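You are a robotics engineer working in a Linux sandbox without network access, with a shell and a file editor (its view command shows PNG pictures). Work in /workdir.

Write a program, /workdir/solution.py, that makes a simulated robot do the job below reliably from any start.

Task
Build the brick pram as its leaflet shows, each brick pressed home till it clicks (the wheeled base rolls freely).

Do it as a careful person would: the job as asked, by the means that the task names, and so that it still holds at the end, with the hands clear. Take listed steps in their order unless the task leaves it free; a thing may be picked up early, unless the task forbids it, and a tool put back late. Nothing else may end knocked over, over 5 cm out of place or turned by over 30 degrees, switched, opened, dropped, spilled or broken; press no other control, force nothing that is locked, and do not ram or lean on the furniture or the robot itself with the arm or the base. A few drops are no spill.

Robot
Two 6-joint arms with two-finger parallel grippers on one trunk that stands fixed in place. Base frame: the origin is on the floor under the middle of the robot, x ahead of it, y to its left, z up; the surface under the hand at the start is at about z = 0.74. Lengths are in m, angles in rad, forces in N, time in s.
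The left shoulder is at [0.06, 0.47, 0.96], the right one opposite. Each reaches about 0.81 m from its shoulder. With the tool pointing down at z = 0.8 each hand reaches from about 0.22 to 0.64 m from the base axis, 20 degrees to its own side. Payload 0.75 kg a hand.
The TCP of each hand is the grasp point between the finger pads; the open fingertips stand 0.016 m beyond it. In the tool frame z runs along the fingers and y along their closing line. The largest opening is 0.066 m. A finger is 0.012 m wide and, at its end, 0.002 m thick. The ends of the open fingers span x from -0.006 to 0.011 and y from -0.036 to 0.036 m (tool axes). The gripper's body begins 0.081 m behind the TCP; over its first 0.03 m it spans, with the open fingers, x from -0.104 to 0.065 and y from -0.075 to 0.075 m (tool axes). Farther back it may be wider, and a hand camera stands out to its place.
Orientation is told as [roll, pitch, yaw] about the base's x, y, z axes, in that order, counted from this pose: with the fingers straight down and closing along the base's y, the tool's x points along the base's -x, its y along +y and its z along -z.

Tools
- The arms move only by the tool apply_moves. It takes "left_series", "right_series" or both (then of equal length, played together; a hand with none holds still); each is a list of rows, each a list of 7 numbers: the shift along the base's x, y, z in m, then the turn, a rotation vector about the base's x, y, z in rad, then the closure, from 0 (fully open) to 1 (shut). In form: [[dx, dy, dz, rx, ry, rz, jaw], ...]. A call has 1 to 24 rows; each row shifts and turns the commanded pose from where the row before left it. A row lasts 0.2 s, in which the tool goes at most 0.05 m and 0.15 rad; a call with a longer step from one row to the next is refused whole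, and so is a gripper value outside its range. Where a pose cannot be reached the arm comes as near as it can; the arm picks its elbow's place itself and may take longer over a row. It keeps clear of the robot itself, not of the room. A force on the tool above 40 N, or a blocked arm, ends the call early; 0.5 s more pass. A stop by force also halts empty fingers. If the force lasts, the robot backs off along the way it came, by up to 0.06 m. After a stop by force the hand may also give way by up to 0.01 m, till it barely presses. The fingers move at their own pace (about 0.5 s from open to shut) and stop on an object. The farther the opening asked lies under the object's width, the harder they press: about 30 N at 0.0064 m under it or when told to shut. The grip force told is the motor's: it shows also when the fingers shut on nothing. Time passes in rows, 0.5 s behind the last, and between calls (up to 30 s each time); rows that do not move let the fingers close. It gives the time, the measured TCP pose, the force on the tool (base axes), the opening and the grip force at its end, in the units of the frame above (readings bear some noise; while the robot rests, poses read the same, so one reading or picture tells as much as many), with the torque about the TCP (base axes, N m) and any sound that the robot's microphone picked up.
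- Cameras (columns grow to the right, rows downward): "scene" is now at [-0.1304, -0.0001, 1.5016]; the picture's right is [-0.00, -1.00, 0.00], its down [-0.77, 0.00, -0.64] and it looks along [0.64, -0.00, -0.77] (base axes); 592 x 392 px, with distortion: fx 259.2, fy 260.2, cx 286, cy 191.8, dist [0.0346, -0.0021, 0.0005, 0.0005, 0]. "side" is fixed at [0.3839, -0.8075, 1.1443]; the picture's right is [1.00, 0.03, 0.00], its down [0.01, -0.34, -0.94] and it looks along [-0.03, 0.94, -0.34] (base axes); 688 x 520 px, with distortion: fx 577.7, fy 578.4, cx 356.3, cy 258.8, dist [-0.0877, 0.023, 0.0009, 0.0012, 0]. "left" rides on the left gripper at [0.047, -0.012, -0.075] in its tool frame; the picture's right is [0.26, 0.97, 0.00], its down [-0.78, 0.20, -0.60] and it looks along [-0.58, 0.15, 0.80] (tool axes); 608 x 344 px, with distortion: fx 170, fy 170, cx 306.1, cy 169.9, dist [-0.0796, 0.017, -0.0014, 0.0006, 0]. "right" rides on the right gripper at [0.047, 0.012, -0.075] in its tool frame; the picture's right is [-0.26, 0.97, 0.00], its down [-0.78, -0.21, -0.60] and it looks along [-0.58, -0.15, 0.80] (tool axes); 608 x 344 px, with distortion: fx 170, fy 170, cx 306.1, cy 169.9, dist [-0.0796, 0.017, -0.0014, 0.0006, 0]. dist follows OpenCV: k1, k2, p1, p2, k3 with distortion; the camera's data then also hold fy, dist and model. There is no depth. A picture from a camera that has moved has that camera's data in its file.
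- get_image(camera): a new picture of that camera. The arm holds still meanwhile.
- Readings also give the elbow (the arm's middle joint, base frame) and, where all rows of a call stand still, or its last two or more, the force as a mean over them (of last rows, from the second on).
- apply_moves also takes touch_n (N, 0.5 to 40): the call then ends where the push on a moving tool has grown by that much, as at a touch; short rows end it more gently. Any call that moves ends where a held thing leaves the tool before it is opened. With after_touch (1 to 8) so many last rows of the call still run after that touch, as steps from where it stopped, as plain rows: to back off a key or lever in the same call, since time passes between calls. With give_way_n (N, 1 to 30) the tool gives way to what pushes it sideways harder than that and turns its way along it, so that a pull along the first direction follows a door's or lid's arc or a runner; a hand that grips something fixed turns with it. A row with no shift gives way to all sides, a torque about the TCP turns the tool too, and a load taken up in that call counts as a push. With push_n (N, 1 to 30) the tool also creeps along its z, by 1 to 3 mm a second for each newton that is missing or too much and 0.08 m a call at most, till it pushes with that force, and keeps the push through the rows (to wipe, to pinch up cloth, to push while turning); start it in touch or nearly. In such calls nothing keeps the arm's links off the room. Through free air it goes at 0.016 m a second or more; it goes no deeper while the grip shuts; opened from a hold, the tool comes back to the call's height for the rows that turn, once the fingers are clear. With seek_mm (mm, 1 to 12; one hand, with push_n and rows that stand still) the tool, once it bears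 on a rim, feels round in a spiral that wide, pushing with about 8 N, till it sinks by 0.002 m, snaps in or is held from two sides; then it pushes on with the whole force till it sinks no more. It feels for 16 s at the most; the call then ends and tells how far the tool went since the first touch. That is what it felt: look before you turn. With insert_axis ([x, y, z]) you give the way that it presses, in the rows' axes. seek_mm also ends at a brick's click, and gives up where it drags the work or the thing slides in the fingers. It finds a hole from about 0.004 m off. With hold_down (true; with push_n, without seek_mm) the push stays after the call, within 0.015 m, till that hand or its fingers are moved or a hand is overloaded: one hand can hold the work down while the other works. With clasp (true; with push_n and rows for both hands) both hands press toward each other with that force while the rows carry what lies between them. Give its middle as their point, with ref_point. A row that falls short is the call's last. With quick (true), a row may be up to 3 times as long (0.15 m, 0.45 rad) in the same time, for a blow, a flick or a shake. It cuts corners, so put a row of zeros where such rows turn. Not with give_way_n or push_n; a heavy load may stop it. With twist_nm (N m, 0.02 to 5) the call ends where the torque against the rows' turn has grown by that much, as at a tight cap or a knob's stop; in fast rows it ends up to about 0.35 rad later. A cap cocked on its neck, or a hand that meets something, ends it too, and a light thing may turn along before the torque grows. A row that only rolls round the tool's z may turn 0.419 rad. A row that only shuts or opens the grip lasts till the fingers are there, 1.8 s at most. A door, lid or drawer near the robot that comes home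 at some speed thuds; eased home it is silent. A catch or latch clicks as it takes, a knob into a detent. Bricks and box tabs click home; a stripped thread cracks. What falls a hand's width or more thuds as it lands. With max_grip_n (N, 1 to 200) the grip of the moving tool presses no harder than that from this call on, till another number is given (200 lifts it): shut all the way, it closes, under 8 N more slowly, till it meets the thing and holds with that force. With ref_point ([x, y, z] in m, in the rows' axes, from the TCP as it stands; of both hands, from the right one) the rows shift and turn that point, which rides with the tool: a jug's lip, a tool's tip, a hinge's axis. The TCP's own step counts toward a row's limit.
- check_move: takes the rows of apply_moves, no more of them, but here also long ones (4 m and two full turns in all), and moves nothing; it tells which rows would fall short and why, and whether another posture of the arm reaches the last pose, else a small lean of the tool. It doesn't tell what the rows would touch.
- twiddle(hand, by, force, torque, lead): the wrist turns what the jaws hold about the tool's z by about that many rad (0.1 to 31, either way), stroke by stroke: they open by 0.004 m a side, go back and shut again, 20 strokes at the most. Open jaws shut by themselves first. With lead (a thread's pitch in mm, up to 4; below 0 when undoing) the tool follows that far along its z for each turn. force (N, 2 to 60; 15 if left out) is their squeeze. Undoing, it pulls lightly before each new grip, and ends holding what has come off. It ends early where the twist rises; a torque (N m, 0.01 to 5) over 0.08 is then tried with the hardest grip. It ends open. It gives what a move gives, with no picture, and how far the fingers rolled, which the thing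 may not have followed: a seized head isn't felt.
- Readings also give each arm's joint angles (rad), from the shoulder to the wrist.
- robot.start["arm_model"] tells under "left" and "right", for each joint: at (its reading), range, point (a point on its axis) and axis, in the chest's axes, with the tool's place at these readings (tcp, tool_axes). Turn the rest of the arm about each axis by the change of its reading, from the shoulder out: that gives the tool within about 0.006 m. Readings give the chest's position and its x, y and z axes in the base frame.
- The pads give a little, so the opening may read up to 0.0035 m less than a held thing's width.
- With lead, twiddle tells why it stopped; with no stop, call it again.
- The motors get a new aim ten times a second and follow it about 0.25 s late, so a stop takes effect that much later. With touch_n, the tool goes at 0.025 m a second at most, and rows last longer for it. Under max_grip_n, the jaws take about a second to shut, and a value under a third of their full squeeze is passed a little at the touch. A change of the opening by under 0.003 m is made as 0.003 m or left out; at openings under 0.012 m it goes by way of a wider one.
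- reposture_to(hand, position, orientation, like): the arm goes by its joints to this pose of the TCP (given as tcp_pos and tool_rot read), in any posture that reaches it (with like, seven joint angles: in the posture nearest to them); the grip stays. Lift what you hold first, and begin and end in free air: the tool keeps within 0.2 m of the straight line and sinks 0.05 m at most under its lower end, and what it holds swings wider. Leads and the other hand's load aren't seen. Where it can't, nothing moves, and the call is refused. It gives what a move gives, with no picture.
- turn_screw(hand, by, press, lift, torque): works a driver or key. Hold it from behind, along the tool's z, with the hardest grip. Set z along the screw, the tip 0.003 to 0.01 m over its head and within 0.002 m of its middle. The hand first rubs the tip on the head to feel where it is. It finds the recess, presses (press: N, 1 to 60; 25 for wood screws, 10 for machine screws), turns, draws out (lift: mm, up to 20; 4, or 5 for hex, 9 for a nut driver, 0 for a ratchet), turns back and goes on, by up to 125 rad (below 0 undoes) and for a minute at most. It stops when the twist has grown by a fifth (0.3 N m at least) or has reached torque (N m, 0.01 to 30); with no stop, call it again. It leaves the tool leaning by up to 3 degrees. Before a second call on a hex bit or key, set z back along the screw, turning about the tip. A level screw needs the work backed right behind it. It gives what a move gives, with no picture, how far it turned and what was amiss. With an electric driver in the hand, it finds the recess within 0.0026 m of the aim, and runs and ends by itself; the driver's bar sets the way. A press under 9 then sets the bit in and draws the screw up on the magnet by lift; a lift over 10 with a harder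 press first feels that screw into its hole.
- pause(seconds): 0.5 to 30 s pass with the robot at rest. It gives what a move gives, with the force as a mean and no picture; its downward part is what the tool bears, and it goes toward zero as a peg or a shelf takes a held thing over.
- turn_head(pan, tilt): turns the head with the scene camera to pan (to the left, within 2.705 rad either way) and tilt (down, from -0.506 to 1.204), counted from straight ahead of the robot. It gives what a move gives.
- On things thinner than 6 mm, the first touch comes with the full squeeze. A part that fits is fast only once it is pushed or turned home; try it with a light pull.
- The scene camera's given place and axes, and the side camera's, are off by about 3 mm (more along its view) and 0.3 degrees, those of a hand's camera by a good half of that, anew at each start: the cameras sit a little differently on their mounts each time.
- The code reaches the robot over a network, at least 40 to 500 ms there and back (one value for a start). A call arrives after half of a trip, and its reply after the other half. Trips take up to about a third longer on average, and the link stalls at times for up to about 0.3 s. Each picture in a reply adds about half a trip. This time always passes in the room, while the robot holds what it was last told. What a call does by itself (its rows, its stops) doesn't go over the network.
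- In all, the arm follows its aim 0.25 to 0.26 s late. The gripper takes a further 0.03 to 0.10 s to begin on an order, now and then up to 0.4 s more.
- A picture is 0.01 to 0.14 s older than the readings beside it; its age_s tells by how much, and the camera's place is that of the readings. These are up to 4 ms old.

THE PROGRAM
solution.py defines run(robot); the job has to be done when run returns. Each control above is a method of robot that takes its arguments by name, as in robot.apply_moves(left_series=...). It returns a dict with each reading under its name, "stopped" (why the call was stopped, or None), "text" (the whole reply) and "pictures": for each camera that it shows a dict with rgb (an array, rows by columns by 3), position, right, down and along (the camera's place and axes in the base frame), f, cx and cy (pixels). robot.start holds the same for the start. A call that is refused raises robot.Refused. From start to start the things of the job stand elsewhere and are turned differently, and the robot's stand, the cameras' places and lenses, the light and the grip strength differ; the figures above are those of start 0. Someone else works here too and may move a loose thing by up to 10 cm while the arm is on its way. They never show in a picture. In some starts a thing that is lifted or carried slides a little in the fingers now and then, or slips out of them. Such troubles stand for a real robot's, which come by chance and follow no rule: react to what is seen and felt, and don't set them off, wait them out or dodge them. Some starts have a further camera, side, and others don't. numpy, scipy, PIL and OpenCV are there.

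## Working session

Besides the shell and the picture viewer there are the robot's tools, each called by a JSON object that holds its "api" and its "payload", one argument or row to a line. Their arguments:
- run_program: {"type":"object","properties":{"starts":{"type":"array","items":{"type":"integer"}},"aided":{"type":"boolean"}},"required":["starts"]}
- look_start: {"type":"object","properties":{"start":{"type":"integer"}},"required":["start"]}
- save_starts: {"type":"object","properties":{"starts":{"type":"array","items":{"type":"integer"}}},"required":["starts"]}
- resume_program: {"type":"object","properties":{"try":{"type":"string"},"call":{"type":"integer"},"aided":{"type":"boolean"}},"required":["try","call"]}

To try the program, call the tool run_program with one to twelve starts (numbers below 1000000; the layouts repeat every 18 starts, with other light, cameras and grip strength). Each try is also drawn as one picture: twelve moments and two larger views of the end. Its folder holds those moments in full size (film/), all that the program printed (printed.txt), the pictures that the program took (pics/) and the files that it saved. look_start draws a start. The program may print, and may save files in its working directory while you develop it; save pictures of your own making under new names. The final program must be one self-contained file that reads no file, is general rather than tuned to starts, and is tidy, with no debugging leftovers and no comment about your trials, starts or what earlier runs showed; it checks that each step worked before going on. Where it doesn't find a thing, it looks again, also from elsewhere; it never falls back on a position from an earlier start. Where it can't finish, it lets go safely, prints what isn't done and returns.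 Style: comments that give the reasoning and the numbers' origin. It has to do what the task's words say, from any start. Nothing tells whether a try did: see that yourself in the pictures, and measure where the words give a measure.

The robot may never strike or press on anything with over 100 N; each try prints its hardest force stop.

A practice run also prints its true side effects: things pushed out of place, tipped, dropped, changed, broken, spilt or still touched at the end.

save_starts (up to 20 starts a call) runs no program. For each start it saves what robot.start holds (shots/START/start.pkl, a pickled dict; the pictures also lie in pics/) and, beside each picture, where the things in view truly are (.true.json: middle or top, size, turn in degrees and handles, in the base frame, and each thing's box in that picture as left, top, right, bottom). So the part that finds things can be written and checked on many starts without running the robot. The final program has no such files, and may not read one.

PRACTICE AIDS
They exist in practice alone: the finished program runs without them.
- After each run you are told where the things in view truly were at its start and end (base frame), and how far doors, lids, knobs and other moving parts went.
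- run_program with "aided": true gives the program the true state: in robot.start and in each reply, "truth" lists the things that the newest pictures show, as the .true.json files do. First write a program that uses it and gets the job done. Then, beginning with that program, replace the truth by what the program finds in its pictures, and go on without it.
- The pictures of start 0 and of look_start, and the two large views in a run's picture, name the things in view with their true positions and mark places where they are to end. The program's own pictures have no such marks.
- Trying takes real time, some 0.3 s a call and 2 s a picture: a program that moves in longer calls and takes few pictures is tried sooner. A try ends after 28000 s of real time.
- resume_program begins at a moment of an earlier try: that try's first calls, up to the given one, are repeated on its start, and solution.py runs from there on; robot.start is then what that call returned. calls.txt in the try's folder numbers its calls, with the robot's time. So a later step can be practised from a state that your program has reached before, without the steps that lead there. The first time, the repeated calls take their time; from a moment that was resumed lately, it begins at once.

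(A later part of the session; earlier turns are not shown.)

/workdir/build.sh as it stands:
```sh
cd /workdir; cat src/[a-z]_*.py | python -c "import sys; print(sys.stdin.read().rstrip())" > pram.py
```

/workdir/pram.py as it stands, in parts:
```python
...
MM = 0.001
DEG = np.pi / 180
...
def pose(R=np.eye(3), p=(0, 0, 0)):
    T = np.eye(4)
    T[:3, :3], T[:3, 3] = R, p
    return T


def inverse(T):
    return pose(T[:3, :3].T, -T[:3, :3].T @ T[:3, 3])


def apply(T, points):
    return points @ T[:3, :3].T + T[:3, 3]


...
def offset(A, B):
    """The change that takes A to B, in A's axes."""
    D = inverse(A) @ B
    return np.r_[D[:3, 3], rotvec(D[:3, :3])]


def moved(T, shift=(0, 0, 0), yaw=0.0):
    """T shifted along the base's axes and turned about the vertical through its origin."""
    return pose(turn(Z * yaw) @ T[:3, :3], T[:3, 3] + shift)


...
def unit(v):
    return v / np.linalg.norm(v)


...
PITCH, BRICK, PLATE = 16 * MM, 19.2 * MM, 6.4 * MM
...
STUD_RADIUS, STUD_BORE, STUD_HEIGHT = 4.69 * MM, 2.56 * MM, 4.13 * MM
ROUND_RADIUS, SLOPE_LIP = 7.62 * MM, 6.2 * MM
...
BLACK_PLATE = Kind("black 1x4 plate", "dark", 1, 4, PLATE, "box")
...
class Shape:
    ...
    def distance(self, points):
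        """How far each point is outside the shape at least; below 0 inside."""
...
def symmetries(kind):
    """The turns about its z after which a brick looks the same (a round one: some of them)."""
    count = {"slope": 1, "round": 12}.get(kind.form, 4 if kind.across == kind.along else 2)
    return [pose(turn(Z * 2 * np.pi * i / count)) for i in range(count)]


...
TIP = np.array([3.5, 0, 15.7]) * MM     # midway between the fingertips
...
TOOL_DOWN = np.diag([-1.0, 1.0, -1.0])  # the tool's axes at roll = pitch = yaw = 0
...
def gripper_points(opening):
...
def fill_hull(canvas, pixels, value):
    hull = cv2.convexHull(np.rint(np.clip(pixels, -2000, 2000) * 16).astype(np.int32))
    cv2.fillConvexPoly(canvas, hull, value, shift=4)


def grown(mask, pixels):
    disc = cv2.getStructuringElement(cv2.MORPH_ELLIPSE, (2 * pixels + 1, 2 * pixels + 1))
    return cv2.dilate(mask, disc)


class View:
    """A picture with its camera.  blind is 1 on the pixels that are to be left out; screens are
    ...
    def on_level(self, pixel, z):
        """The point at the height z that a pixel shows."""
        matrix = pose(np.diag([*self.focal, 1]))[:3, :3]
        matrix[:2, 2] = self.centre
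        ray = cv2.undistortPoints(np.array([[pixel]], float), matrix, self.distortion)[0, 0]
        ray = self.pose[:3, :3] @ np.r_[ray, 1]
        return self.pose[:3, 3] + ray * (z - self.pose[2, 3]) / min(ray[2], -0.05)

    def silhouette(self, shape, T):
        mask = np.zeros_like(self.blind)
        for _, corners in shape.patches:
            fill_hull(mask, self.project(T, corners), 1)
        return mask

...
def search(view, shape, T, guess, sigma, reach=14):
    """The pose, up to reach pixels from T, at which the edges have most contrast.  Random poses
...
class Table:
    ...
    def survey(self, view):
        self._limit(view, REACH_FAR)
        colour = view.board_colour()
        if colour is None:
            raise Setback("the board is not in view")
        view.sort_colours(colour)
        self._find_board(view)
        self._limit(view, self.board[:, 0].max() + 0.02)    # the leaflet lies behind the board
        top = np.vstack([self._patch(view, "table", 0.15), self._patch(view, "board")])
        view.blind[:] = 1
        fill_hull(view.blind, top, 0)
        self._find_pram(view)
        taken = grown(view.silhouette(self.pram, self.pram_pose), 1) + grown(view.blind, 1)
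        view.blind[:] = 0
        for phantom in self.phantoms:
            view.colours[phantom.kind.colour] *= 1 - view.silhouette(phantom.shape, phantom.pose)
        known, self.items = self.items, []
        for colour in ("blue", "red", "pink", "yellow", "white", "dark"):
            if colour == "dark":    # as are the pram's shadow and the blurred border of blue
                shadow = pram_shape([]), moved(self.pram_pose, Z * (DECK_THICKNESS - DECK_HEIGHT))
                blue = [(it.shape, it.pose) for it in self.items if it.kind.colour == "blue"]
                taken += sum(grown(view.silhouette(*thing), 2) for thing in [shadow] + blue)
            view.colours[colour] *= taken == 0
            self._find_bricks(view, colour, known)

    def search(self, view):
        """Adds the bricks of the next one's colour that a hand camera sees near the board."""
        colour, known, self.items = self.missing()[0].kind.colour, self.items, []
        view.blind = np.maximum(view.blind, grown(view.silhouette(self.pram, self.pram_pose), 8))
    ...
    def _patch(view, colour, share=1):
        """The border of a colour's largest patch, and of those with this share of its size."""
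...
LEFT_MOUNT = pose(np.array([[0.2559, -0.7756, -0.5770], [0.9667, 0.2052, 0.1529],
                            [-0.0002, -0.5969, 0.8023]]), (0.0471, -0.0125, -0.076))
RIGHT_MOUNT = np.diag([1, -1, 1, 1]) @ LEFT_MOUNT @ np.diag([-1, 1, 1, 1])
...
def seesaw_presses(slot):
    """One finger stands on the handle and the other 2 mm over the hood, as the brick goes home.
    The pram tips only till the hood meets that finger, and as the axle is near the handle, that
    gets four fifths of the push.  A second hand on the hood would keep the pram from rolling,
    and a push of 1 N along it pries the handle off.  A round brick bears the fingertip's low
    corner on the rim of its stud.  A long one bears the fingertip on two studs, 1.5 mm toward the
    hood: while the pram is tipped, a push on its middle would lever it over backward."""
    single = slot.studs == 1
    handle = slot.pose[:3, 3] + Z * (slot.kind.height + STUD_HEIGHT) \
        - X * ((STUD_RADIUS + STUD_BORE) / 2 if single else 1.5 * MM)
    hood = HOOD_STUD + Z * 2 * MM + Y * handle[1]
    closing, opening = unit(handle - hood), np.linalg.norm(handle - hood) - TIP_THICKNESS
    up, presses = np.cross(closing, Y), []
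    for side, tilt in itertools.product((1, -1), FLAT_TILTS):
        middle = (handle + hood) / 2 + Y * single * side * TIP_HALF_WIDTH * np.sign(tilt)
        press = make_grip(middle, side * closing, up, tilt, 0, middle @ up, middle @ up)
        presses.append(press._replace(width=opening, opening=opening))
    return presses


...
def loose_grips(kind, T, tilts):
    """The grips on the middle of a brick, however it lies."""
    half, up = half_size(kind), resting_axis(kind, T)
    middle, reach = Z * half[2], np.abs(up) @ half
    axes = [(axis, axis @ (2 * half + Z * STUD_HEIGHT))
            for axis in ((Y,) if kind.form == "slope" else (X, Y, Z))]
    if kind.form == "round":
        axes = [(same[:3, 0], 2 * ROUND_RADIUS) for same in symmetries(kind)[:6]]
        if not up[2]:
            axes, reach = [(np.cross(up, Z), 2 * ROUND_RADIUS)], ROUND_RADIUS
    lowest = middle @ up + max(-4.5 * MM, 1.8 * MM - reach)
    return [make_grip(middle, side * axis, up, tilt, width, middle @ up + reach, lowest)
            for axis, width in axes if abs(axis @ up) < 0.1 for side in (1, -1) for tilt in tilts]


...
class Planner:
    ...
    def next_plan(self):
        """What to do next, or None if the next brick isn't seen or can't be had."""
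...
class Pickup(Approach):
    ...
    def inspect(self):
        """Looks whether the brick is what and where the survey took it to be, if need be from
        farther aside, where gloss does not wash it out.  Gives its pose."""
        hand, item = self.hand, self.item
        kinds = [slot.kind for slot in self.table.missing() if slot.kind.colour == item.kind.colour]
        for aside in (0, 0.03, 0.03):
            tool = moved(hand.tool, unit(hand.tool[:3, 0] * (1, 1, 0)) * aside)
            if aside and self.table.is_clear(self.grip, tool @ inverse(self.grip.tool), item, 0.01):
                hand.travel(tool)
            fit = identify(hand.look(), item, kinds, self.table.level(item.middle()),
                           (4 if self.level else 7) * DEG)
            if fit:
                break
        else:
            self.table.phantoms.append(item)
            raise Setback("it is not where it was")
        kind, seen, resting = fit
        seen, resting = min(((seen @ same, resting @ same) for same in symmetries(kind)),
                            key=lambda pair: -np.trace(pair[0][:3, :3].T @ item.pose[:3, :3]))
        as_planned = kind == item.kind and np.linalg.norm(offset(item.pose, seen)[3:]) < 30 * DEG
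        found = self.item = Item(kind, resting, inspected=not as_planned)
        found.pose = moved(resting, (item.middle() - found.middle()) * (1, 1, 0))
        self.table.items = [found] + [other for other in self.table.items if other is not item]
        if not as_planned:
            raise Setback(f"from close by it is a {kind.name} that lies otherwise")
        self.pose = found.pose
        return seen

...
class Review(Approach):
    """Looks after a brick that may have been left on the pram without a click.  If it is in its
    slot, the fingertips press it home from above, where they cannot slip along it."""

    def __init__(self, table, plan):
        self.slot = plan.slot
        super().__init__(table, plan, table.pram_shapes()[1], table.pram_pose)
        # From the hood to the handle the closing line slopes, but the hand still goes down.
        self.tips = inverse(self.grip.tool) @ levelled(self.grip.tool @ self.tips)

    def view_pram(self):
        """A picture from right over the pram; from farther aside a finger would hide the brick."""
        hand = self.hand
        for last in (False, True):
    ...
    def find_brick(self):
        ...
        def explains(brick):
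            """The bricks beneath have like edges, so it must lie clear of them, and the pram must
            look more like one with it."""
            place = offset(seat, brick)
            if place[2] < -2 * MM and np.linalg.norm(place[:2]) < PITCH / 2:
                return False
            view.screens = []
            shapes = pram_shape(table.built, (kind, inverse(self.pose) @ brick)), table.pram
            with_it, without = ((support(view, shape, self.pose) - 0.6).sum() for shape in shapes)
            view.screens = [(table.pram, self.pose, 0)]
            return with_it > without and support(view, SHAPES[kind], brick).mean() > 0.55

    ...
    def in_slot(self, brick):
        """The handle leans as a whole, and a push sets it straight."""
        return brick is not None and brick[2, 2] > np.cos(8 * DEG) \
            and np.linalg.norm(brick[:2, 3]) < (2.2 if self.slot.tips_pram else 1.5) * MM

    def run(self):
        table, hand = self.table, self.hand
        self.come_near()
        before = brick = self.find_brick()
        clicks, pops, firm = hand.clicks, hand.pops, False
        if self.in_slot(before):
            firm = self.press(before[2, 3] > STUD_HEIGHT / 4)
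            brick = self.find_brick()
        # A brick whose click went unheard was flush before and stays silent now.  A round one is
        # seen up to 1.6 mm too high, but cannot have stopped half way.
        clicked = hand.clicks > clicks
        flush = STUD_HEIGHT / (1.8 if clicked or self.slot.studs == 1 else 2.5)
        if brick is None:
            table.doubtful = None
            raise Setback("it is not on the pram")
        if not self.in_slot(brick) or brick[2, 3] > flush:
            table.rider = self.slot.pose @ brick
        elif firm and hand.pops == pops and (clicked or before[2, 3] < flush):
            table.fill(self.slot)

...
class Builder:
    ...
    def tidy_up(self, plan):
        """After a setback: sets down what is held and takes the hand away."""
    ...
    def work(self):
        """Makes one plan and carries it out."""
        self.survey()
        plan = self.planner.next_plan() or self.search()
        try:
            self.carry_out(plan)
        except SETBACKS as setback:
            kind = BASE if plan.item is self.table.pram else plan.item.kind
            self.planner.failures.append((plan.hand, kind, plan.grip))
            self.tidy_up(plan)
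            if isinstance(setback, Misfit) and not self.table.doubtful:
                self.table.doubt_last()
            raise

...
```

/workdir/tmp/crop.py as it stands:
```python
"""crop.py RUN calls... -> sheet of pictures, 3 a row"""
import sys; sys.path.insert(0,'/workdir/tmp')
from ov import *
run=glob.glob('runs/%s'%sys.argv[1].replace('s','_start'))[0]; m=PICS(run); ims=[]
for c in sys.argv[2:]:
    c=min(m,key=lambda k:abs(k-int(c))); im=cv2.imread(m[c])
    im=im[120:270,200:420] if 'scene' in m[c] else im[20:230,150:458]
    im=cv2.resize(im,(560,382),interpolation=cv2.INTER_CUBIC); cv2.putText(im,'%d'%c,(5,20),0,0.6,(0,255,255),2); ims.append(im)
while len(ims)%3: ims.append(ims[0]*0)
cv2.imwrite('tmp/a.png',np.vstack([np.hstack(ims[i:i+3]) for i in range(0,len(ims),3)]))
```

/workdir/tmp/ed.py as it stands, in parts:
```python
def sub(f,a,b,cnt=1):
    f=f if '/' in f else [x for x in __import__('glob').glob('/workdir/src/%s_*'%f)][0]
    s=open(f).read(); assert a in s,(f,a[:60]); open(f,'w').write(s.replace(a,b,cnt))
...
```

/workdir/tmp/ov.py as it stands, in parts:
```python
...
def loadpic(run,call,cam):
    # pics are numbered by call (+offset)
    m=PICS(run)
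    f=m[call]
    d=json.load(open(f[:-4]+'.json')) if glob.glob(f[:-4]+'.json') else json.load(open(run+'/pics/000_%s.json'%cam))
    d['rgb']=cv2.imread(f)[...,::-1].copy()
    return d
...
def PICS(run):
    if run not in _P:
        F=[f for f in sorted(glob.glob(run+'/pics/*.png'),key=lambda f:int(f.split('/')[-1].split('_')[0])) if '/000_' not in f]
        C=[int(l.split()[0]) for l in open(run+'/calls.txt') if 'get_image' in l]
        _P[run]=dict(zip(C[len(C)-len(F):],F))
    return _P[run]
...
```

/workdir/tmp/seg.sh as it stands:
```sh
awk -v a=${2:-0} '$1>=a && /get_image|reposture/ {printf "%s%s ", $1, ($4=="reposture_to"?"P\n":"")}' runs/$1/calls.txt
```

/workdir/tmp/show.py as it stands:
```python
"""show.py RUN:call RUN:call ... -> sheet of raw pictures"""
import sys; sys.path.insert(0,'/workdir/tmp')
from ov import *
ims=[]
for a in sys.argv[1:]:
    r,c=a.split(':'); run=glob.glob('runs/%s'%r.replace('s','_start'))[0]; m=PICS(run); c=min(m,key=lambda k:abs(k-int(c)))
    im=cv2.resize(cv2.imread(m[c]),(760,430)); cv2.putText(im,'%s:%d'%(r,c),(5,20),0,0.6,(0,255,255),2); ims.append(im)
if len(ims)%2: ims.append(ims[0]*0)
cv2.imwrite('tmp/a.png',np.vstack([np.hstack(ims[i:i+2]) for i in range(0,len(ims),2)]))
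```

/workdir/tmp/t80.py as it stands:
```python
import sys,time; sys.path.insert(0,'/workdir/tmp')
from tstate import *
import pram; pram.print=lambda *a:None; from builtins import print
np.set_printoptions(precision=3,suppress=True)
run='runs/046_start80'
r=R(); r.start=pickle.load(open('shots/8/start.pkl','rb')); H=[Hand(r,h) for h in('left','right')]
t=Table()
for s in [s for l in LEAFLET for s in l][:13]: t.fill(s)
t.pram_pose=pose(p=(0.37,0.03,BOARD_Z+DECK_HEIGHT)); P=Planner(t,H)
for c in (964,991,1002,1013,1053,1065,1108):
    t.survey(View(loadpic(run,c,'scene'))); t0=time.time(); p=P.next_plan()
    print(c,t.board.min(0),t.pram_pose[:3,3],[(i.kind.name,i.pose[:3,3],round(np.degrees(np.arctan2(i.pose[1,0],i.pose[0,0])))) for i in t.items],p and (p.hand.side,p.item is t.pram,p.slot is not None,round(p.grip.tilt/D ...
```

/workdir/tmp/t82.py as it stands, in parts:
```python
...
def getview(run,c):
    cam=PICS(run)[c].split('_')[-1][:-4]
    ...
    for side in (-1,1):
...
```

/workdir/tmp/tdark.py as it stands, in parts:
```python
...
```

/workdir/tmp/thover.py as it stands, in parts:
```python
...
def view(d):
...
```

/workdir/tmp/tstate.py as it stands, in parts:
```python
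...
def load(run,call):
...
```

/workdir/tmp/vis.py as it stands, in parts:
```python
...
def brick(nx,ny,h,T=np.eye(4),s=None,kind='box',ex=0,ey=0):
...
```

View /workdir/tmp/a.png

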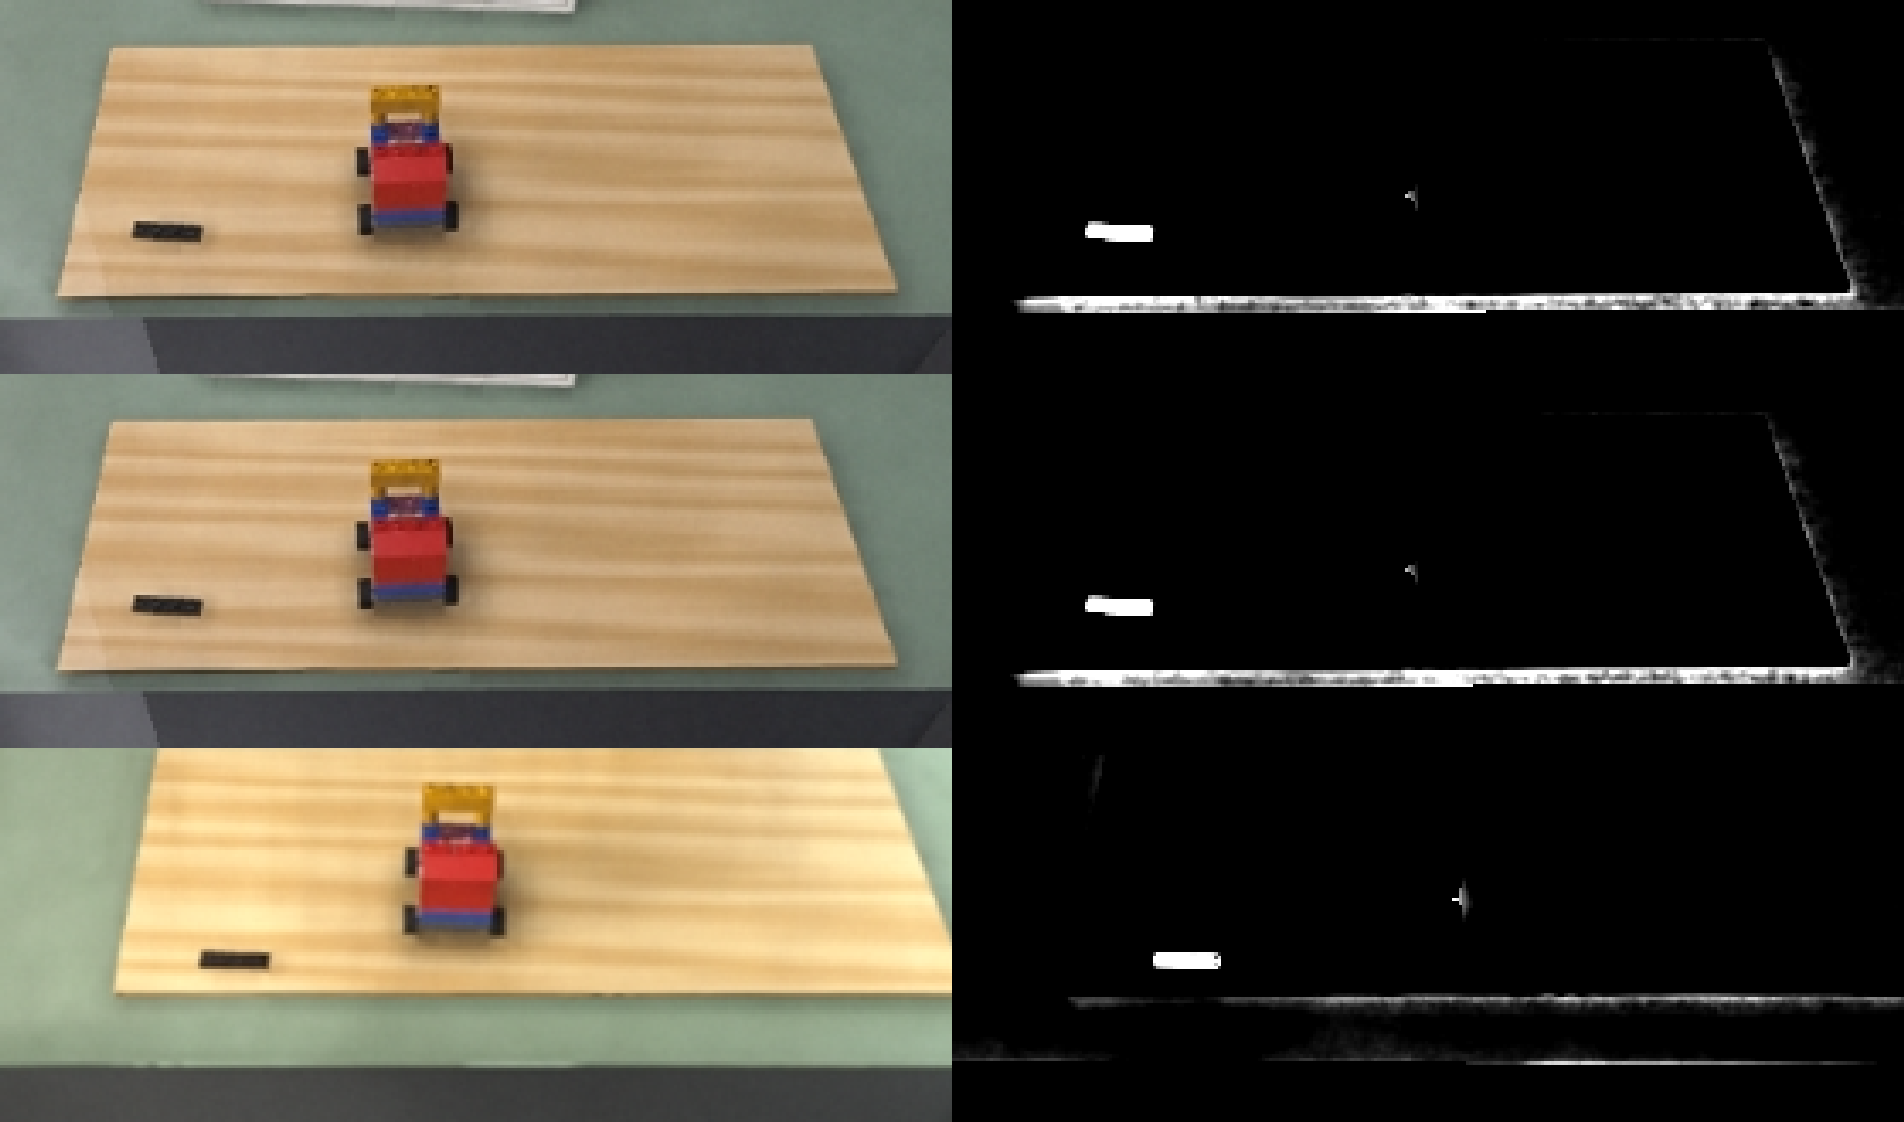

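```bash
cd /workdir; sed -n 769,782p runs/046_start89/calls.txt | tr '\n' ';'; rm -f tmp/a.png; python3 tmp/show.py 046s89:769 046s89:771 046s89:773 046s89:782;  python3 - <<'E'
import sys; sys.path.insert(0,'/workdir/tmp')
from t82 import *
run='runs/046_start89'; m=PICS(run)
np.set_printoptions(precision=1,suppress=True)
for c in sorted(m):
    if 769<c<790 and 'scene' not in m[c]:
        v,tool=getview(run,c); print(c,m[c][-9:],apply(tool,TIP)/MM,Rotation.from_matrix(tool[:3,:3]@TOOL_DOWN).as_euler('xyz',degrees=True), 'min x of body', apply(tool,gripper_points(0.066))[:,0].min())
E
```

```text
769 991.7 s get_image;770 996.2 s apply_moves;771 996.4 s get_image;772 998.1 s apply_moves;773 998.3 s get_image;774 1000.1 s apply_moves;775 1002.2 s apply_moves;776 1003.1 s apply_moves;777 1004.6 s apply_moves;778 1005.8 s apply_moves;779 1007.7 s apply_moves;780 1011.2 s apply_moves;781 1012.1 s reposture_to;782 1012.3 s get_image;771 right.png [ 272.2 -351.6  789.8] [ -2.8  15.1 -81.4] min x of body 0.1978066257281614
773 right.png [ 279.2 -343.9  771.4] [ -2.8  13.8 -81.7] min x of body 0.20457150047867265
785 right.png [ 280.5 -341.4  793.1] [  3.3 -27.4  91.8] min x of body 0.2112301155887737
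787 right.png [ 283.4 -341.8  773. ] [  1.2 -27.8  92.6] min x of body 0.20950874078590537
```

View /workdir/tmp/a.png

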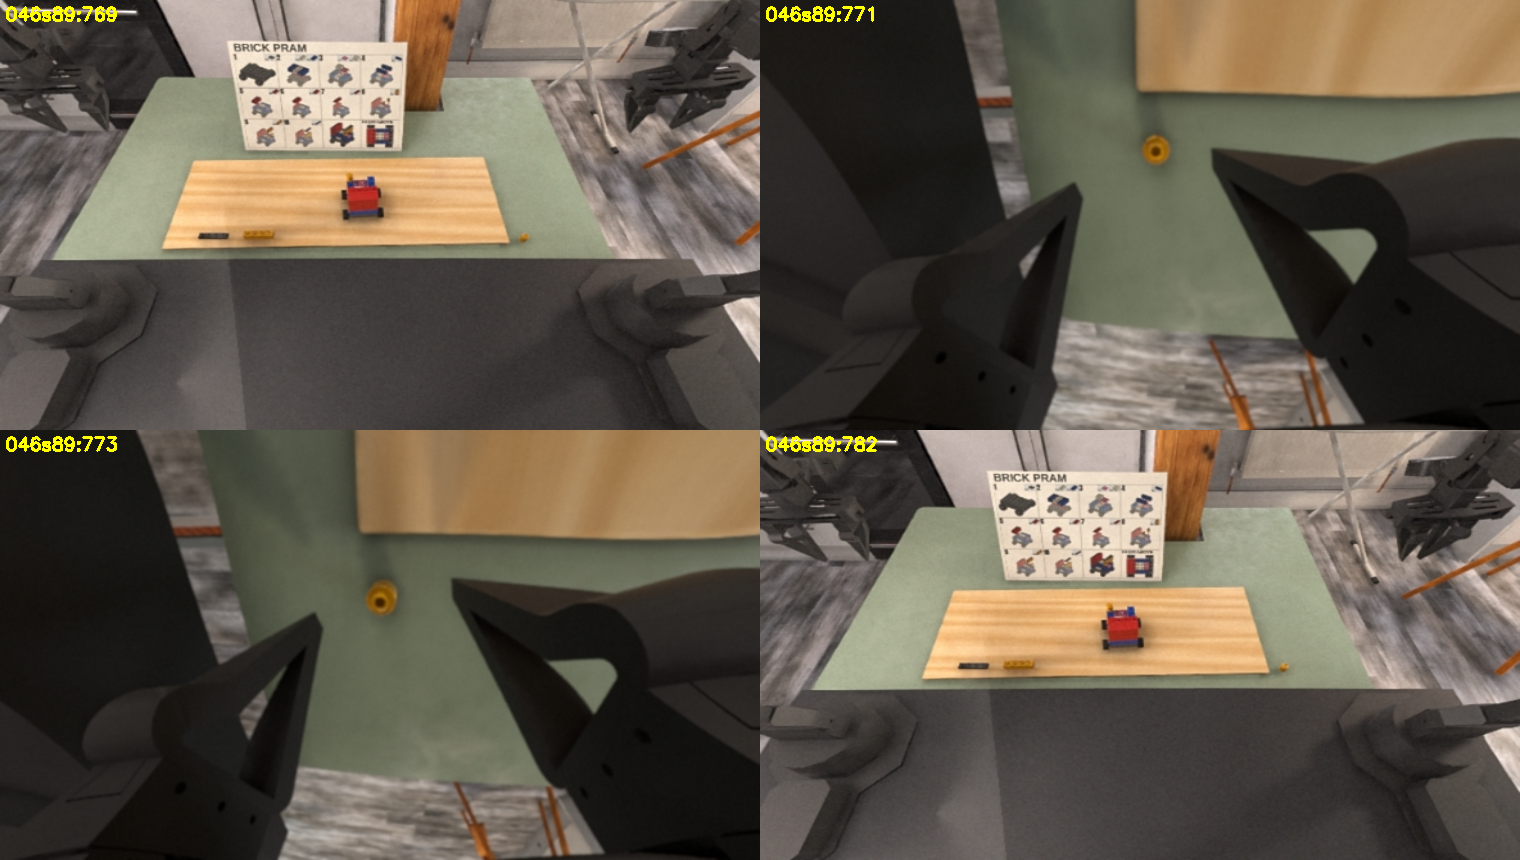

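```bash
cd /workdir; cat > tmp/tplat.py <<'E'
import sys; sys.path.insert(0,'/workdir/tmp')
from ov import *
from builtins import print
np.set_printoptions(precision=0,suppress=True,linewidth=200)
box=np.array([(x,y,z) for x in (-104,65) for y in (-75,75) for z in (-81,-111)])*MM
out=[]
for run in sorted(glob.glob('runs/04[1-6]_start*')):
    m=PICS(run); cs=sorted(m); seg=[]
    for c in cs:
        f=m[c]
        if 'scene' in f:
            if seg: out.append(min(seg,key=lambda s:s[0])); seg=[]
            continue
        if not glob.glob(f[:-4]+'.json'): continue
        d=json.load(open(f[:-4]+'.json')); u,_,v=np.linalg.svd(np.array([d[k] for k in('right','down','along')]).T)
        tool=pose(u@v,d['position'])@inverse(LEFT_MOUNT if 'left' in f else RIGHT_MOUNT)
        if apply(tool,TIP)[2]>0.778: continue
        P=apply(tool,gripper_points(0.066)); B=apply(tool,box); i=P[:,0].argmin(); j=B[:,0].argmin()
        seg.append((P[i,0],run[5:],c,f.split('_')[-1][0],P[i]/MM,B[j]/MM,apply(tool,TIP)/MM,Rotation.from_matrix(tool[:3,:3]@TOOL_DOWN).as_euler('xyz',degrees=True)))
out.sort(key=lambda s:s[0])
for o in out[:28]: print(*o[1:])
print([ (o[1:]) for o in out if o[1]=='046_start89' and 769<o[2]<800])
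v=View(loadpic('runs/046_start89',769,'scene'))
for z in (0.80,0.83,0.85,0.87): print(z,v.on_level((296,259*392/430),z)/MM)
E
python3 tmp/tplat.py
```

```text
046_start80 425 r [ 127. -192.  852.] [ 126. -192.  854.] [ 269. -254.  758.] [   2.   13. -172.]
042_start26 805 l [137. 168. 865.] [136. 168. 867.] [269.  95. 766.] [   1.   12. -179.]
045_start79 306 r [ 137. -327.  882.] [ 137. -327.  884.] [ 269. -262.  777.] [  2.  11. 178.]
041_start43 438 r [ 138. -330.  880.] [ 137. -330.  882.] [ 270. -261.  777.] [  1.  11. 178.]
046_start97 804 l [138. 164. 874.] [138. 164. 876.] [272. 107. 766.] [  -1.    8. -172.]
046_start80 1146 r [ 143. -154.  917.] [ 139. -156.  889.] [234. -86. 777.] [  3.  -7. 179.]
045_start72 346 r [ 148. -229.  872.] [ 147. -229.  874.] [ 277. -162.  765.] [  1.  10. 178.]
046_start90 346 r [ 150. -233.  871.] [ 150. -233.  873.] [ 280. -163.  766.] [ -0.   9. 178.]
042_start35 596 l [161. 509. 859.] [161. 509. 861.] [278. 415. 758.] [  0.  11. 111.]
045_start79 612 l [165. 369. 865.] [165. 369. 867.] [275. 272. 757.] [  4.  11. 112.]
045_start79 738 r [ 167. -470.  863.] [ 167. -471.  865.] [ 298. -399.  760.] [  -2.   12. -123.]
044_start69 453 r [177. -54. 854.] [177. -54. 856.] [ 315. -127.  763.] [   3.   14. -177.]
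041_start51 288 r [179. -49. 870.] [179. -48. 872.] [ 314. -124.  776.] [   3.   13. -178.]
045_start76 345 r [ 179. -128.  863.] [ 179. -128.  865.] [ 314. -200.  766.] [   2.   12. -177.]
046_start87 465 r [180. -51. 849.] [179. -51. 851.] [ 315. -124.  754.] [   2.   13. -177.]
045_start73 315 r [ 182. -131.  866.] [ 181. -131.  868.] [ 313. -203.  765.] [   0.   11. -179.]
045_start75 329 r [ 182. -142.  861.] [ 182. -142.  863.] [ 319. -211.  765.] [   3.   12. -175.]
045_start72 778 l [183. 495. 849.] [183. 496. 851.] [272. 369. 755.] [-0. 14. 96.]
046_start91 314 r [ 184. -129.  861.] [ 184. -129.  863.] [ 317. -199.  760.] [  -0.   12. -178.]
041_start39 353 r [ 186. -140.  862.] [ 185. -140.  864.] [ 320. -212.  764.] [   3.   11. -176.]
046_start80 156 r [ 187. -497.  870.] [ 187. -497.  872.] [ 329. -453.  767.] [   0.   10. -132.]
042_start26 490 l [188. 311. 844.] [187. 311. 846.] [335. 241. 765.] [   1.   20. -177.]
045_start79 434 l [188. 311. 850.] [187. 311. 852.] [339. 260. 765.] [   0.   18. -170.]
041_start43 650 l [188. 310. 859.] [187. 310. 861.] [340. 255. 776.] [   2.   18. -171.]
046_start80 899 l [188. 232. 836.] [188. 232. 838.] [268.  90. 757.] [-1. 20. 92.]
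045_start72 868 l [189. 337. 815.] [189. 338. 817.] [276. 188. 760.] [ 1. 30. 96.]
046_start80 833 l [189. 260. 866.] [189. 260. 866.] [273. 267. 758.] [ 0. 12. 66.]
046_start90 809 l [189. 213. 869.] [189. 213. 869.] [265. 193. 757.] [ -0.  19. -85.]
[('046_start89', 773, 'r', array([ 205., -319.,  883.]), array([ 205., -319.,  883.]), array([ 279., -344.,  771.]), array([ -3.,  14., -82.])), ('046_start89', 790, 'r', array([ 208., -312.,  913.]), array([ 207., -298.,  888.]), array([ 282., -343.,  751.]), array([  1., -28.,  93.]))]
0.8 [192. -26. 800.]
0.83 [178. -25. 830.]
0.85 [168. -24. 850.]
0.87 [159. -24. 870.]
```

```bash
cd /workdir
sh tmp/seg.sh 046_start97 710 | head -4; rm -f tmp/a.png; python3 tmp/crop.py 046s97 722 724 727 735 762 764; cat tmp/revs2.py | head -30
```

```text
710P
 711 714 716 719P
 720 722 724 727 730 735 737 739 741 744 746 749 752 754 756 758 760 766P
 767 770 772 775 790 793P
import re,glob,sys
for r in sys.argv[1:]:
  for f in sorted(glob.glob('runs/%s_start*/trace.txt'%r)):
    t=open(f).read()
    for b in t.split('== call ')[1:]:
        m=re.match(r'(\d+) real \S+ (\w)\w+ (.*?) -> (None|\[.*?\]) tilt (\S+) camside \[(.*?)\]',b)
        if m[3]!='wheeled base' or m[4]=='None': continue
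        xyz=[float(v) for v in m[4][1:-1].split()]
        if xyz[0]<39 or xyz[2]<50: continue
        fb=re.findall(r'find_brick +(.*)',b)
        pk=re.findall(r' pick +(.*?) +lean',b)
        if not pk or len(fb)<2 or 'None' in fb: continue
        s=-1 if float(m[6].split()[1])>0 else 1
        p=[float(v) for v in pk[-1].split()]; A,B=[[float(v) for v in x.split()] for x in fb[:2]]
        d=re.findall(r'push (\S+) read \S+ drift (\S+) \S+ (\S+)',b)
        if A[2]>1.2 and xyz[2]<60: print(f[5:8]+f[14:-10],m[1],m[2],m[5],'side',s,'px %.1f roll %.2f'%(s*p[1],s*p[3]),'before x%.1f z%.1f p%.1f after x%.1f z%.1f p%.1f'%(A[0],A[2],A[4],B[0],B[2],B[4]),'C'*b.count('click'),'P'*b.count('pop'),' '.join(x[1]+'/'+x[2] for x in d))
```

View /workdir/tmp/a.png

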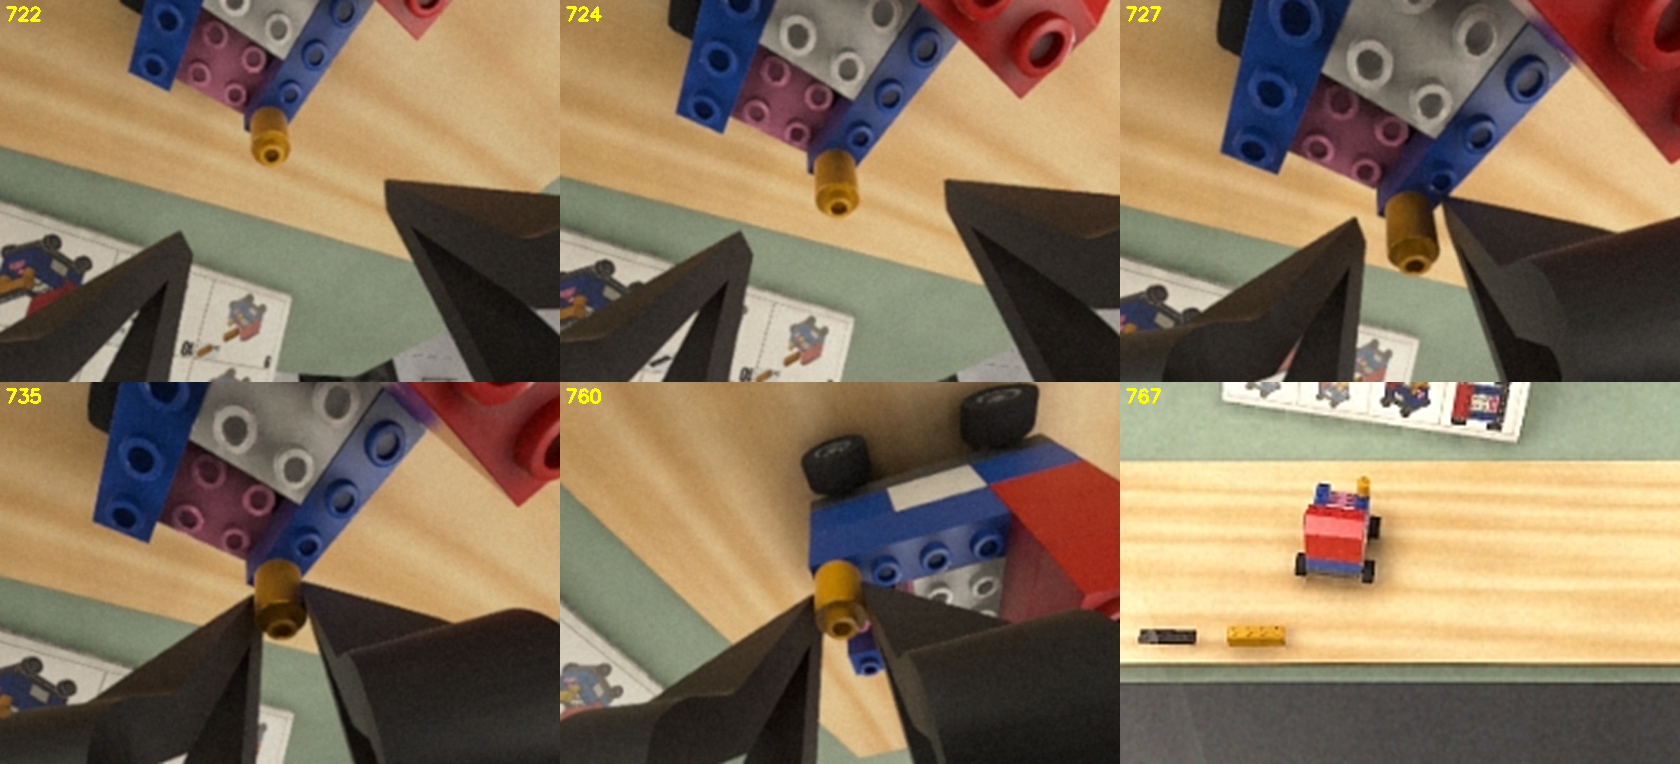

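```bash
cd /workdir; cat tmp/ed.py; python3 tmp/revs2.py 044 045 | cut -c1-190 | head -30; echo; sed -i 's/if A\[2\]>1.2 and xyz\[2\]<60:/if A[2]>1.2 and (xyz[2]<60)!=("P" in sys.argv):/; s/for r in sys.argv\[1:\]:/for r in [a for a in sys.argv[1:] if a!="P"]:/' tmp/revs2.py; python3 tmp/revs2.py P 042 044 045 | cut -c1-120
```

```text
def sub(f,a,b,cnt=1):
    f=f if '/' in f else [x for x in __import__('glob').glob('/workdir/src/%s_*'%f)][0]
    s=open(f).read(); assert a in s,(f,a[:60]); open(f,'w').write(s.replace(a,b,cnt))
def between(f,a,b,new):
    f=f if '/' in f else [x for x in __import__('glob').glob('/workdir/src/%s_*'%f)][0]
    s=open(f).read(); i=s.index(a); j=s.index(b,i+1) if b else len(s); open(f,'w').write(s[:i]+new+s[j:])
04455 850 r 12 side -1 px -0.2 roll 0.08 before x-0.2 z2.9 p-0.1 after x-0.0 z0.3 p0.1 CC  -0.5/-0.7 0.0/-1.1 -0.4/-1.2 -0.2/-1.6
04456 983 r -26 side 1 px 1.0 roll 0.34 before x0.2 z3.1 p0.4 after x0.2 z2.1 p14.9   -2.7/-7.0
04459 837 l -26 side -1 px -0.5 roll 0.02 before x0.1 z3.1 p0.7 after x-0.1 z0.1 p-0.0 C  -0.7/-1.6 0.2/-1.8 0.4/-1.8 -0.8/-1.9
04463 1112 r -26 side 1 px -0.3 roll 0.01 before x0.3 z2.2 p2.1 after x0.0 z-0.0 p-0.0 CCC  -0.0/-2.5 -1.3/-2.8 -1.3/-3.0 -2.5/-2.8
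04464 953 r -26 side 1 px 0.7 roll -0.34 before x0.1 z1.3 p0.4 after x0.1 z-0.2 p0.0 CCC PP -0.0/-0.8 0.1/-0.9 -0.1/-1.0 0.4/-1.1
04469 881 l 12 side 1 px -0.9 roll 0.28 before x-0.2 z1.8 p-0.1 after x-0.0 z-0.4 p0.3 C  1.0/-1.1 1.4/-1.3 1.6/-1.3 1.4/-1.4
04573 761 r 12 side -1 px -0.0 roll -0.13 before x-0.1 z2.7 p-0.1 after x1.4 z3.8 p13.6  P -0.1/-2.0 1.3/-2.7 1.7/-2.9 0.9/-3.2
04573 836 r 12 side -1 px 0.3 roll -0.03 before x-0.1 z1.8 p0.1 after x-0.1 z0.8 p-0.1 C  0.3/-0.8 0.4/-1.6 0.5/-1.7 0.4/-1.8
04576 866 r 12 side -1 px 0.5 roll -0.15 before x-1.3 z3.3 p-1.7 after x-0.3 z-0.4 p-0.6   0.1/-0.9 0.4/-1.0 1.3/-0.9 0.9/-0.9
04577 767 l -26 side -1 px -0.6 roll -0.05 before x-0.1 z2.5 p0.1 after x-0.1 z0.2 p0.1 C  -0.4/-1.0 0.2/-1.6 1.0/-1.6 0.9/-1.8
04578 941 l 12 side 1 px 0.7 roll 0.31 before x-0.2 z1.8 p-0.1 after x0.7 z1.6 p5.7   0.9/-1.4 1.3/-2.0 1.3/-2.1 0.9/-2.2
04579 808 r 12 side -1 px 0.2 roll -0.09 before x-0.1 z2.5 p-0.3 after x1.6 z2.5 p2.5   0.8/-1.5 0.8/-1.5 0.8/-1.6 1.3/-1.7
04579 905 r 12 side -1 px 0.9 roll 0.08 before x1.0 z3.0 p1.8 after x0.1 z0.2 p-0.2 C  0.7/-0.2 1.2/-0.6 0.4/-0.6 0.7/-0.6

04226 927 l 12 side 1 px 0.1 roll 0.10 before x-0.1 z1.7 p0.2 after x-0.2 z0.5 p-0.0 C  0.4/-1.6 0.5/-2.1 0.3/-2.6 -0.0/
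04230 957 r 12 side -1 px 1.0 roll 0.22 before x-0.2 z3.1 p0.1 after x-0.1 z0.5 p0.2 C  0.9/-0.4 0.9/-1.6 0.1/-3.1 -0.3/
04234 1349 r 12 side -1 px 0.5 roll -0.40 before x0.4 z2.7 p0.5 after x0.1 z-0.1 p0.2 C  0.1/-1.0 -0.1/-1.1 -0.4/-1.7 -1
04455 986 l 12 side 1 px 0.4 roll -0.13 before x-0.1 z1.3 p0.4 after x-0.1 z-0.5 p0.4 C  0.5/-2.2 0.9/-2.7 1.5/-3.7 2.3/
04463 1186 l -26 side -1 px 1.0 roll 0.16 before x0.3 z3.2 p0.9 after x0.1 z-0.1 p-0.1 C  -0.3/-0.4 0.3/-2.5 0.4/-2.6 0.
04464 1090 r 12 side -1 px 0.2 roll 0.15 before x-0.3 z2.4 p-0.4 after x0.0 z0.0 p0.3 C  1.0/-1.0 1.0/-2.4 1.1/-2.4 1.3/
04465 1170 r -26 side 1 px 1.0 roll -0.47 before x0.1 z3.1 p0.9 after x0.5 z0.2 p0.4 C PP -0.7/-2.0 -0.2/-2.2 0.3/-2.5 0
04468 972 r 12 side -1 px -0.6 roll -0.47 before x-0.2 z2.0 p0.2 after x-0.1 z0.3 p-0.1 C  -0.0/-1.4 1.5/-2.1 1.4/-2.4 0
04469 1029 l 12 side 1 px -0.5 roll 0.12 before x-0.1 z2.0 p0.1 after x-0.1 z0.6 p0.3 C  1.0/-0.6 1.2/-1.5 1.4/-2.1 -0.0
04572 1048 l 12 side 1 px -0.9 roll -0.20 before x-0.2 z1.7 p-0.0 after x-0.1 z0.4 p0.1 C  0.1/-1.8 0.2/-2.2 0.4/-2.5 -0
04573 925 l 12 side 1 px 0.7 roll 0.18 before x-0.1 z1.6 p0.3 after x-0.2 z0.3 p0.1 C  0.2/-0.4 -0.6/-2.2 0.1/-3.6 -0.1/
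04574 916 l -26 side -1 px 1.0 roll 0.03 before x-0.1 z2.9 p0.8 after x-0.1 z0.2 p-0.0 C  0.2/-0.4 0.6/-2.1 0.7/-2.5 0.9
04575 1038 l 12 side 1 px 0.2 roll 0.11 before x-0.1 z2.2 p0.3 after x-0.3 z0.1 p0.2 C  0.3/-1.9 0.3/-2.7 0.4/-2.7 0.5/-
04578 1028 l 12 side 1 px -0.9 roll 0.06 before x-0.2 z1.5 p0.2 after x-0.2 z0.1 p0.2 C  0.7/-1.3 1.3/-2.8 2.6/-3.0 1.9/
04579 1241 r 12 side -1 px -0.5 roll -0.24 before x-0.0 z2.3 p0.2 after x-0.1 z0.3 p0.1 C  0.5/-1.5 -0.4/-3.6 0.7/-3.7 0
04581 990 r -26 side 1 px 1.0 roll 0.30 before x0.1 z3.0 p0.6 after x0.1 z-0.1 p-0.1 C  -1.6/-1.8 0.1/-2.2 0.3/-2.4 -1.5
04583 1078 r -26 side 1 px -0.3 roll 0.17 before x0.3 z2.6 p0.8 after x0.1 z-0.2 p-0.1 C  0.9/-1.5 2.2/-2.2 2.2/-2.5 0.7
```

```bash
cd /workdir; cat > tmp/e47.py <<'E'
import sys; sys.path.insert(0,'/workdir/tmp')
from ed import *
# plate: no bias
sub('g','''    corner on the rim of its stud.  A long one bears the fingertip on two studs, 1.5 mm toward the
    hood: while the pram is tipped, a push on its middle would lever it over backward."""
    single = slot.studs == 1
    handle = slot.pose[:3, 3] + Z * (slot.kind.height + STUD_HEIGHT) \\
        - X * ((STUD_RADIUS + STUD_BORE) / 2 if single else 1.5 * MM)
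''','''    corner on the rim of its stud.  A long one bears the fingertip on two studs, and if it is tall,
    1.5 mm toward the hood: while the pram is tipped, a push on its middle would lever it over."""
    single = slot.studs == 1
    aside = (STUD_RADIUS + STUD_BORE) / 2 if single else 1.5 * MM * (slot.kind.height == BRICK)
    handle = slot.pose[:3, 3] + Z * (slot.kind.height + STUD_HEIGHT) - X * aside
''')
# lying round: also by its ends
sub('g','''        axes = [(same[:3, 0], 2 * ROUND_RADIUS) for same in symmetries(kind)[:6]]
        if not up[2]:
            axes, reach = [(np.cross(up, Z), 2 * ROUND_RADIUS)], ROUND_RADIUS
''','''        sides = [same[:3, 0] for same in symmetries(kind)[:6]] if up[2] else [np.cross(up, Z)]
        axes = [(side, 2 * ROUND_RADIUS) for side in sides] + axes[2:]
        reach = reach if up[2] else ROUND_RADIUS
''')
# review
sub('h','''            """The bricks beneath have like edges, so it must lie clear of them, and the pram must
            look more like one with it."""
            place = offset(seat, brick)
            if place[2] < -2 * MM and np.linalg.norm(place[:2]) < PITCH / 2:
                return False
''','''            """The bricks beneath and its twin have like edges, so it must lie clear of them, and
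            the pram must look more like one with it."""
            place = offset(seat, brick)
            middle = apply(inverse(self.pose) @ brick, np.array([Z * kind.height / 2]))
            if place[2] < -2 * MM and np.linalg.norm(place[:2]) < PITCH / 2 \\
                    or table.pram.distance(middle)[0] < 0:
                return False
''')
sub('h','''        """The handle leans as a whole, and a push sets it straight."""
        return brick is not None and brick[2, 2] > np.cos(8 * DEG) \\
''','''        """Whether a push would take it home.  The handle may lean as a whole, and its plate may
        be cocked on the studs, by 14 degrees at most."""
        lean = 14 * DEG if self.slot.kind == BLACK_PLATE else self.LEVEL
        return brick is not None and brick[2, 2] > np.cos(lean) \\
''')
sub('h','''    slot, the fingertips press it home from above, where they cannot slip along it."""
''','''    slot, the fingertips press it home from above, where they cannot slip along it."""

    LEVEL = 8 * DEG     # a brick that is home may be seen to lean by half of this
''')
sub('h','''        if not self.in_slot(brick) or brick[2, 3] > flush:
            table.rider = self.slot.pose @ brick
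''','''        # It is gripped again only where pushing is of no use, as a pull may undo what is beneath.
        home = brick[2, 3] < flush and brick[2, 2] > np.cos(self.LEVEL)
        if not self.in_slot(brick) or firm and not home:
            table.rider = self.slot.pose @ brick
''')
# inspect
sub('h','''        """Looks whether the brick is what and where the survey took it to be, if need be from
        farther aside, where gloss does not wash it out.  Gives its pose."""
''','''        """Looks whether the brick is what and where the survey took it to be, if need be from
        farther aside, where gloss does not wash it out.  Black studs are so faint that a plate
        counts as fallen only if it looks so from all sides.  Gives its pose."""
''')
sub('h','''        for aside in (0, 0.03, 0.03):
            tool = moved(hand.tool, unit(hand.tool[:3, 0] * (1, 1, 0)) * aside)
''','''        fit = None
        for aside in (0, 0.03, 0.03):
            tool = moved(hand.tool, unit(hand.tool[:3, 0] * (1, 1, 0)) * aside)
''')
sub('h','''                           (4 if self.level else 7) * DEG)
            if fit:
                break
        else:
''','''                           (4 if self.level else 7) * DEG) or fit
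            if fit and (item.kind.colour != "dark" or fit[1][2, 2] > 0.9):
                break
        if not fit:
''')
# dark on the board first
sub('d','''                taken += sum(grown(view.silhouette(*thing), 2) for thing in [shadow] + blue)
            view.colours[colour] *= taken == 0
''','''                taken += sum(grown(view.silhouette(*thing), 2) for thing in [shadow] + blue)
                # The table looks dark in the board's shade, so it counts only if the board shows
                # less than the 40 pixels of half a plate.
                if (view.colours[colour] * (taken + off_board == 0)).sum() > 40:
                    taken += off_board
            view.colours[colour] *= taken == 0
''')
sub('d','''        top = np.vstack([self._patch(view, "table", 0.15), self._patch(view, "board")])
        view.blind[:] = 1
''','''        board, off_board = self._patch(view, "board"), np.ones_like(view.blind)
        fill_hull(off_board, board, 0)
        top = np.vstack([self._patch(view, "table", 0.15), board])
        view.blind[:] = 1
''')
# forget
sub('i','''        plan = self.planner.next_plan() or self.search()
        try:
''','''        plan = self.planner.next_plan() or self.search()
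        corrections = plan.hand.lean, plan.hand.bias
        try:
''')
sub('i','''            self.tidy_up(plan)
            if isinstance''','''            self.tidy_up(plan)
            plan.hand.lean, plan.hand.bias = corrections    # a false sighting may have spoilt them
            if isinstance''')
E
python3 tmp/e47.py && sh build.sh && python3 tmp/t97.py 90 270 70 0 | grep -- "->"; python3 tmp/t80.py
```

```text
  -> ('right', False, 20, array([ 0.359, -0.323,  0.757]), np.float64(6.123233995736766e-17)) 0s
  -> ('right', False, 20, array([ 0.359, -0.342,  0.757]), np.float64(6.123233995736766e-17)) 0s
  -> ('right', False, 20, array([ 0.362, -0.323,  0.757]), np.float64(6.123233995736766e-17)) 1s
  -> ('right', False, 20, array([ 0.368, -0.332,  0.757]), np.float64(6.123233995736766e-17)) 0s
964 [ 0.234 -0.454] [ 0.343 -0.012  0.781] [('black 1x4 plate', array([0.268, 0.199, 0.749]), 0)] ('left', False, True, 20, np.float64(0.01548), array([ 0.383, -0.011])) 0s
991 [ 0.234 -0.454] [ 0.343 -0.012  0.781] [('black 1x4 plate', array([0.302, 0.214, 0.749]), -3)] ('left', False, True, 20, np.float64(0.01548), array([ 0.383, -0.011])) 0s
1002 [ 0.234 -0.454] [ 0.343 -0.012  0.781] [('black 1x4 plate', array([0.302, 0.214, 0.749]), -3)] ('left', False, True, 20, np.float64(0.01548), array([ 0.383, -0.011])) 0s
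1013 [ 0.234 -0.454] [ 0.343 -0.012  0.781] [('black 1x4 plate', array([0.302, 0.214, 0.749]), -6)] ('left', False, True, 20, np.float64(0.01548), array([ 0.383, -0.011])) 0s
1053 [ 0.234 -0.454] [ 0.374 -0.076  0.781] [('black 1x4 plate', array([0.302, 0.214, 0.749]), -6)] ('left', False, True, 35, np.float64(0.01548), array([ 0.414, -0.079])) 0s
1065 [ 0.234 -0.454] [ 0.378 -0.077  0.781] [('black 1x4 plate', array([0.302, 0.214, 0.749]), -6)] ('left', False, True, 35, np.float64(0.01548), array([ 0.418, -0.077])) 0s
1108 [ 0.234 -0.454] [ 0.378 -0.001  0.781] [('black 1x4 plate', array([0.302, 0.214, 0.749]), -3)] ('left', False, True, 28, np.float64(0.01548), array([ 0.418, -0.006])) 0s
```

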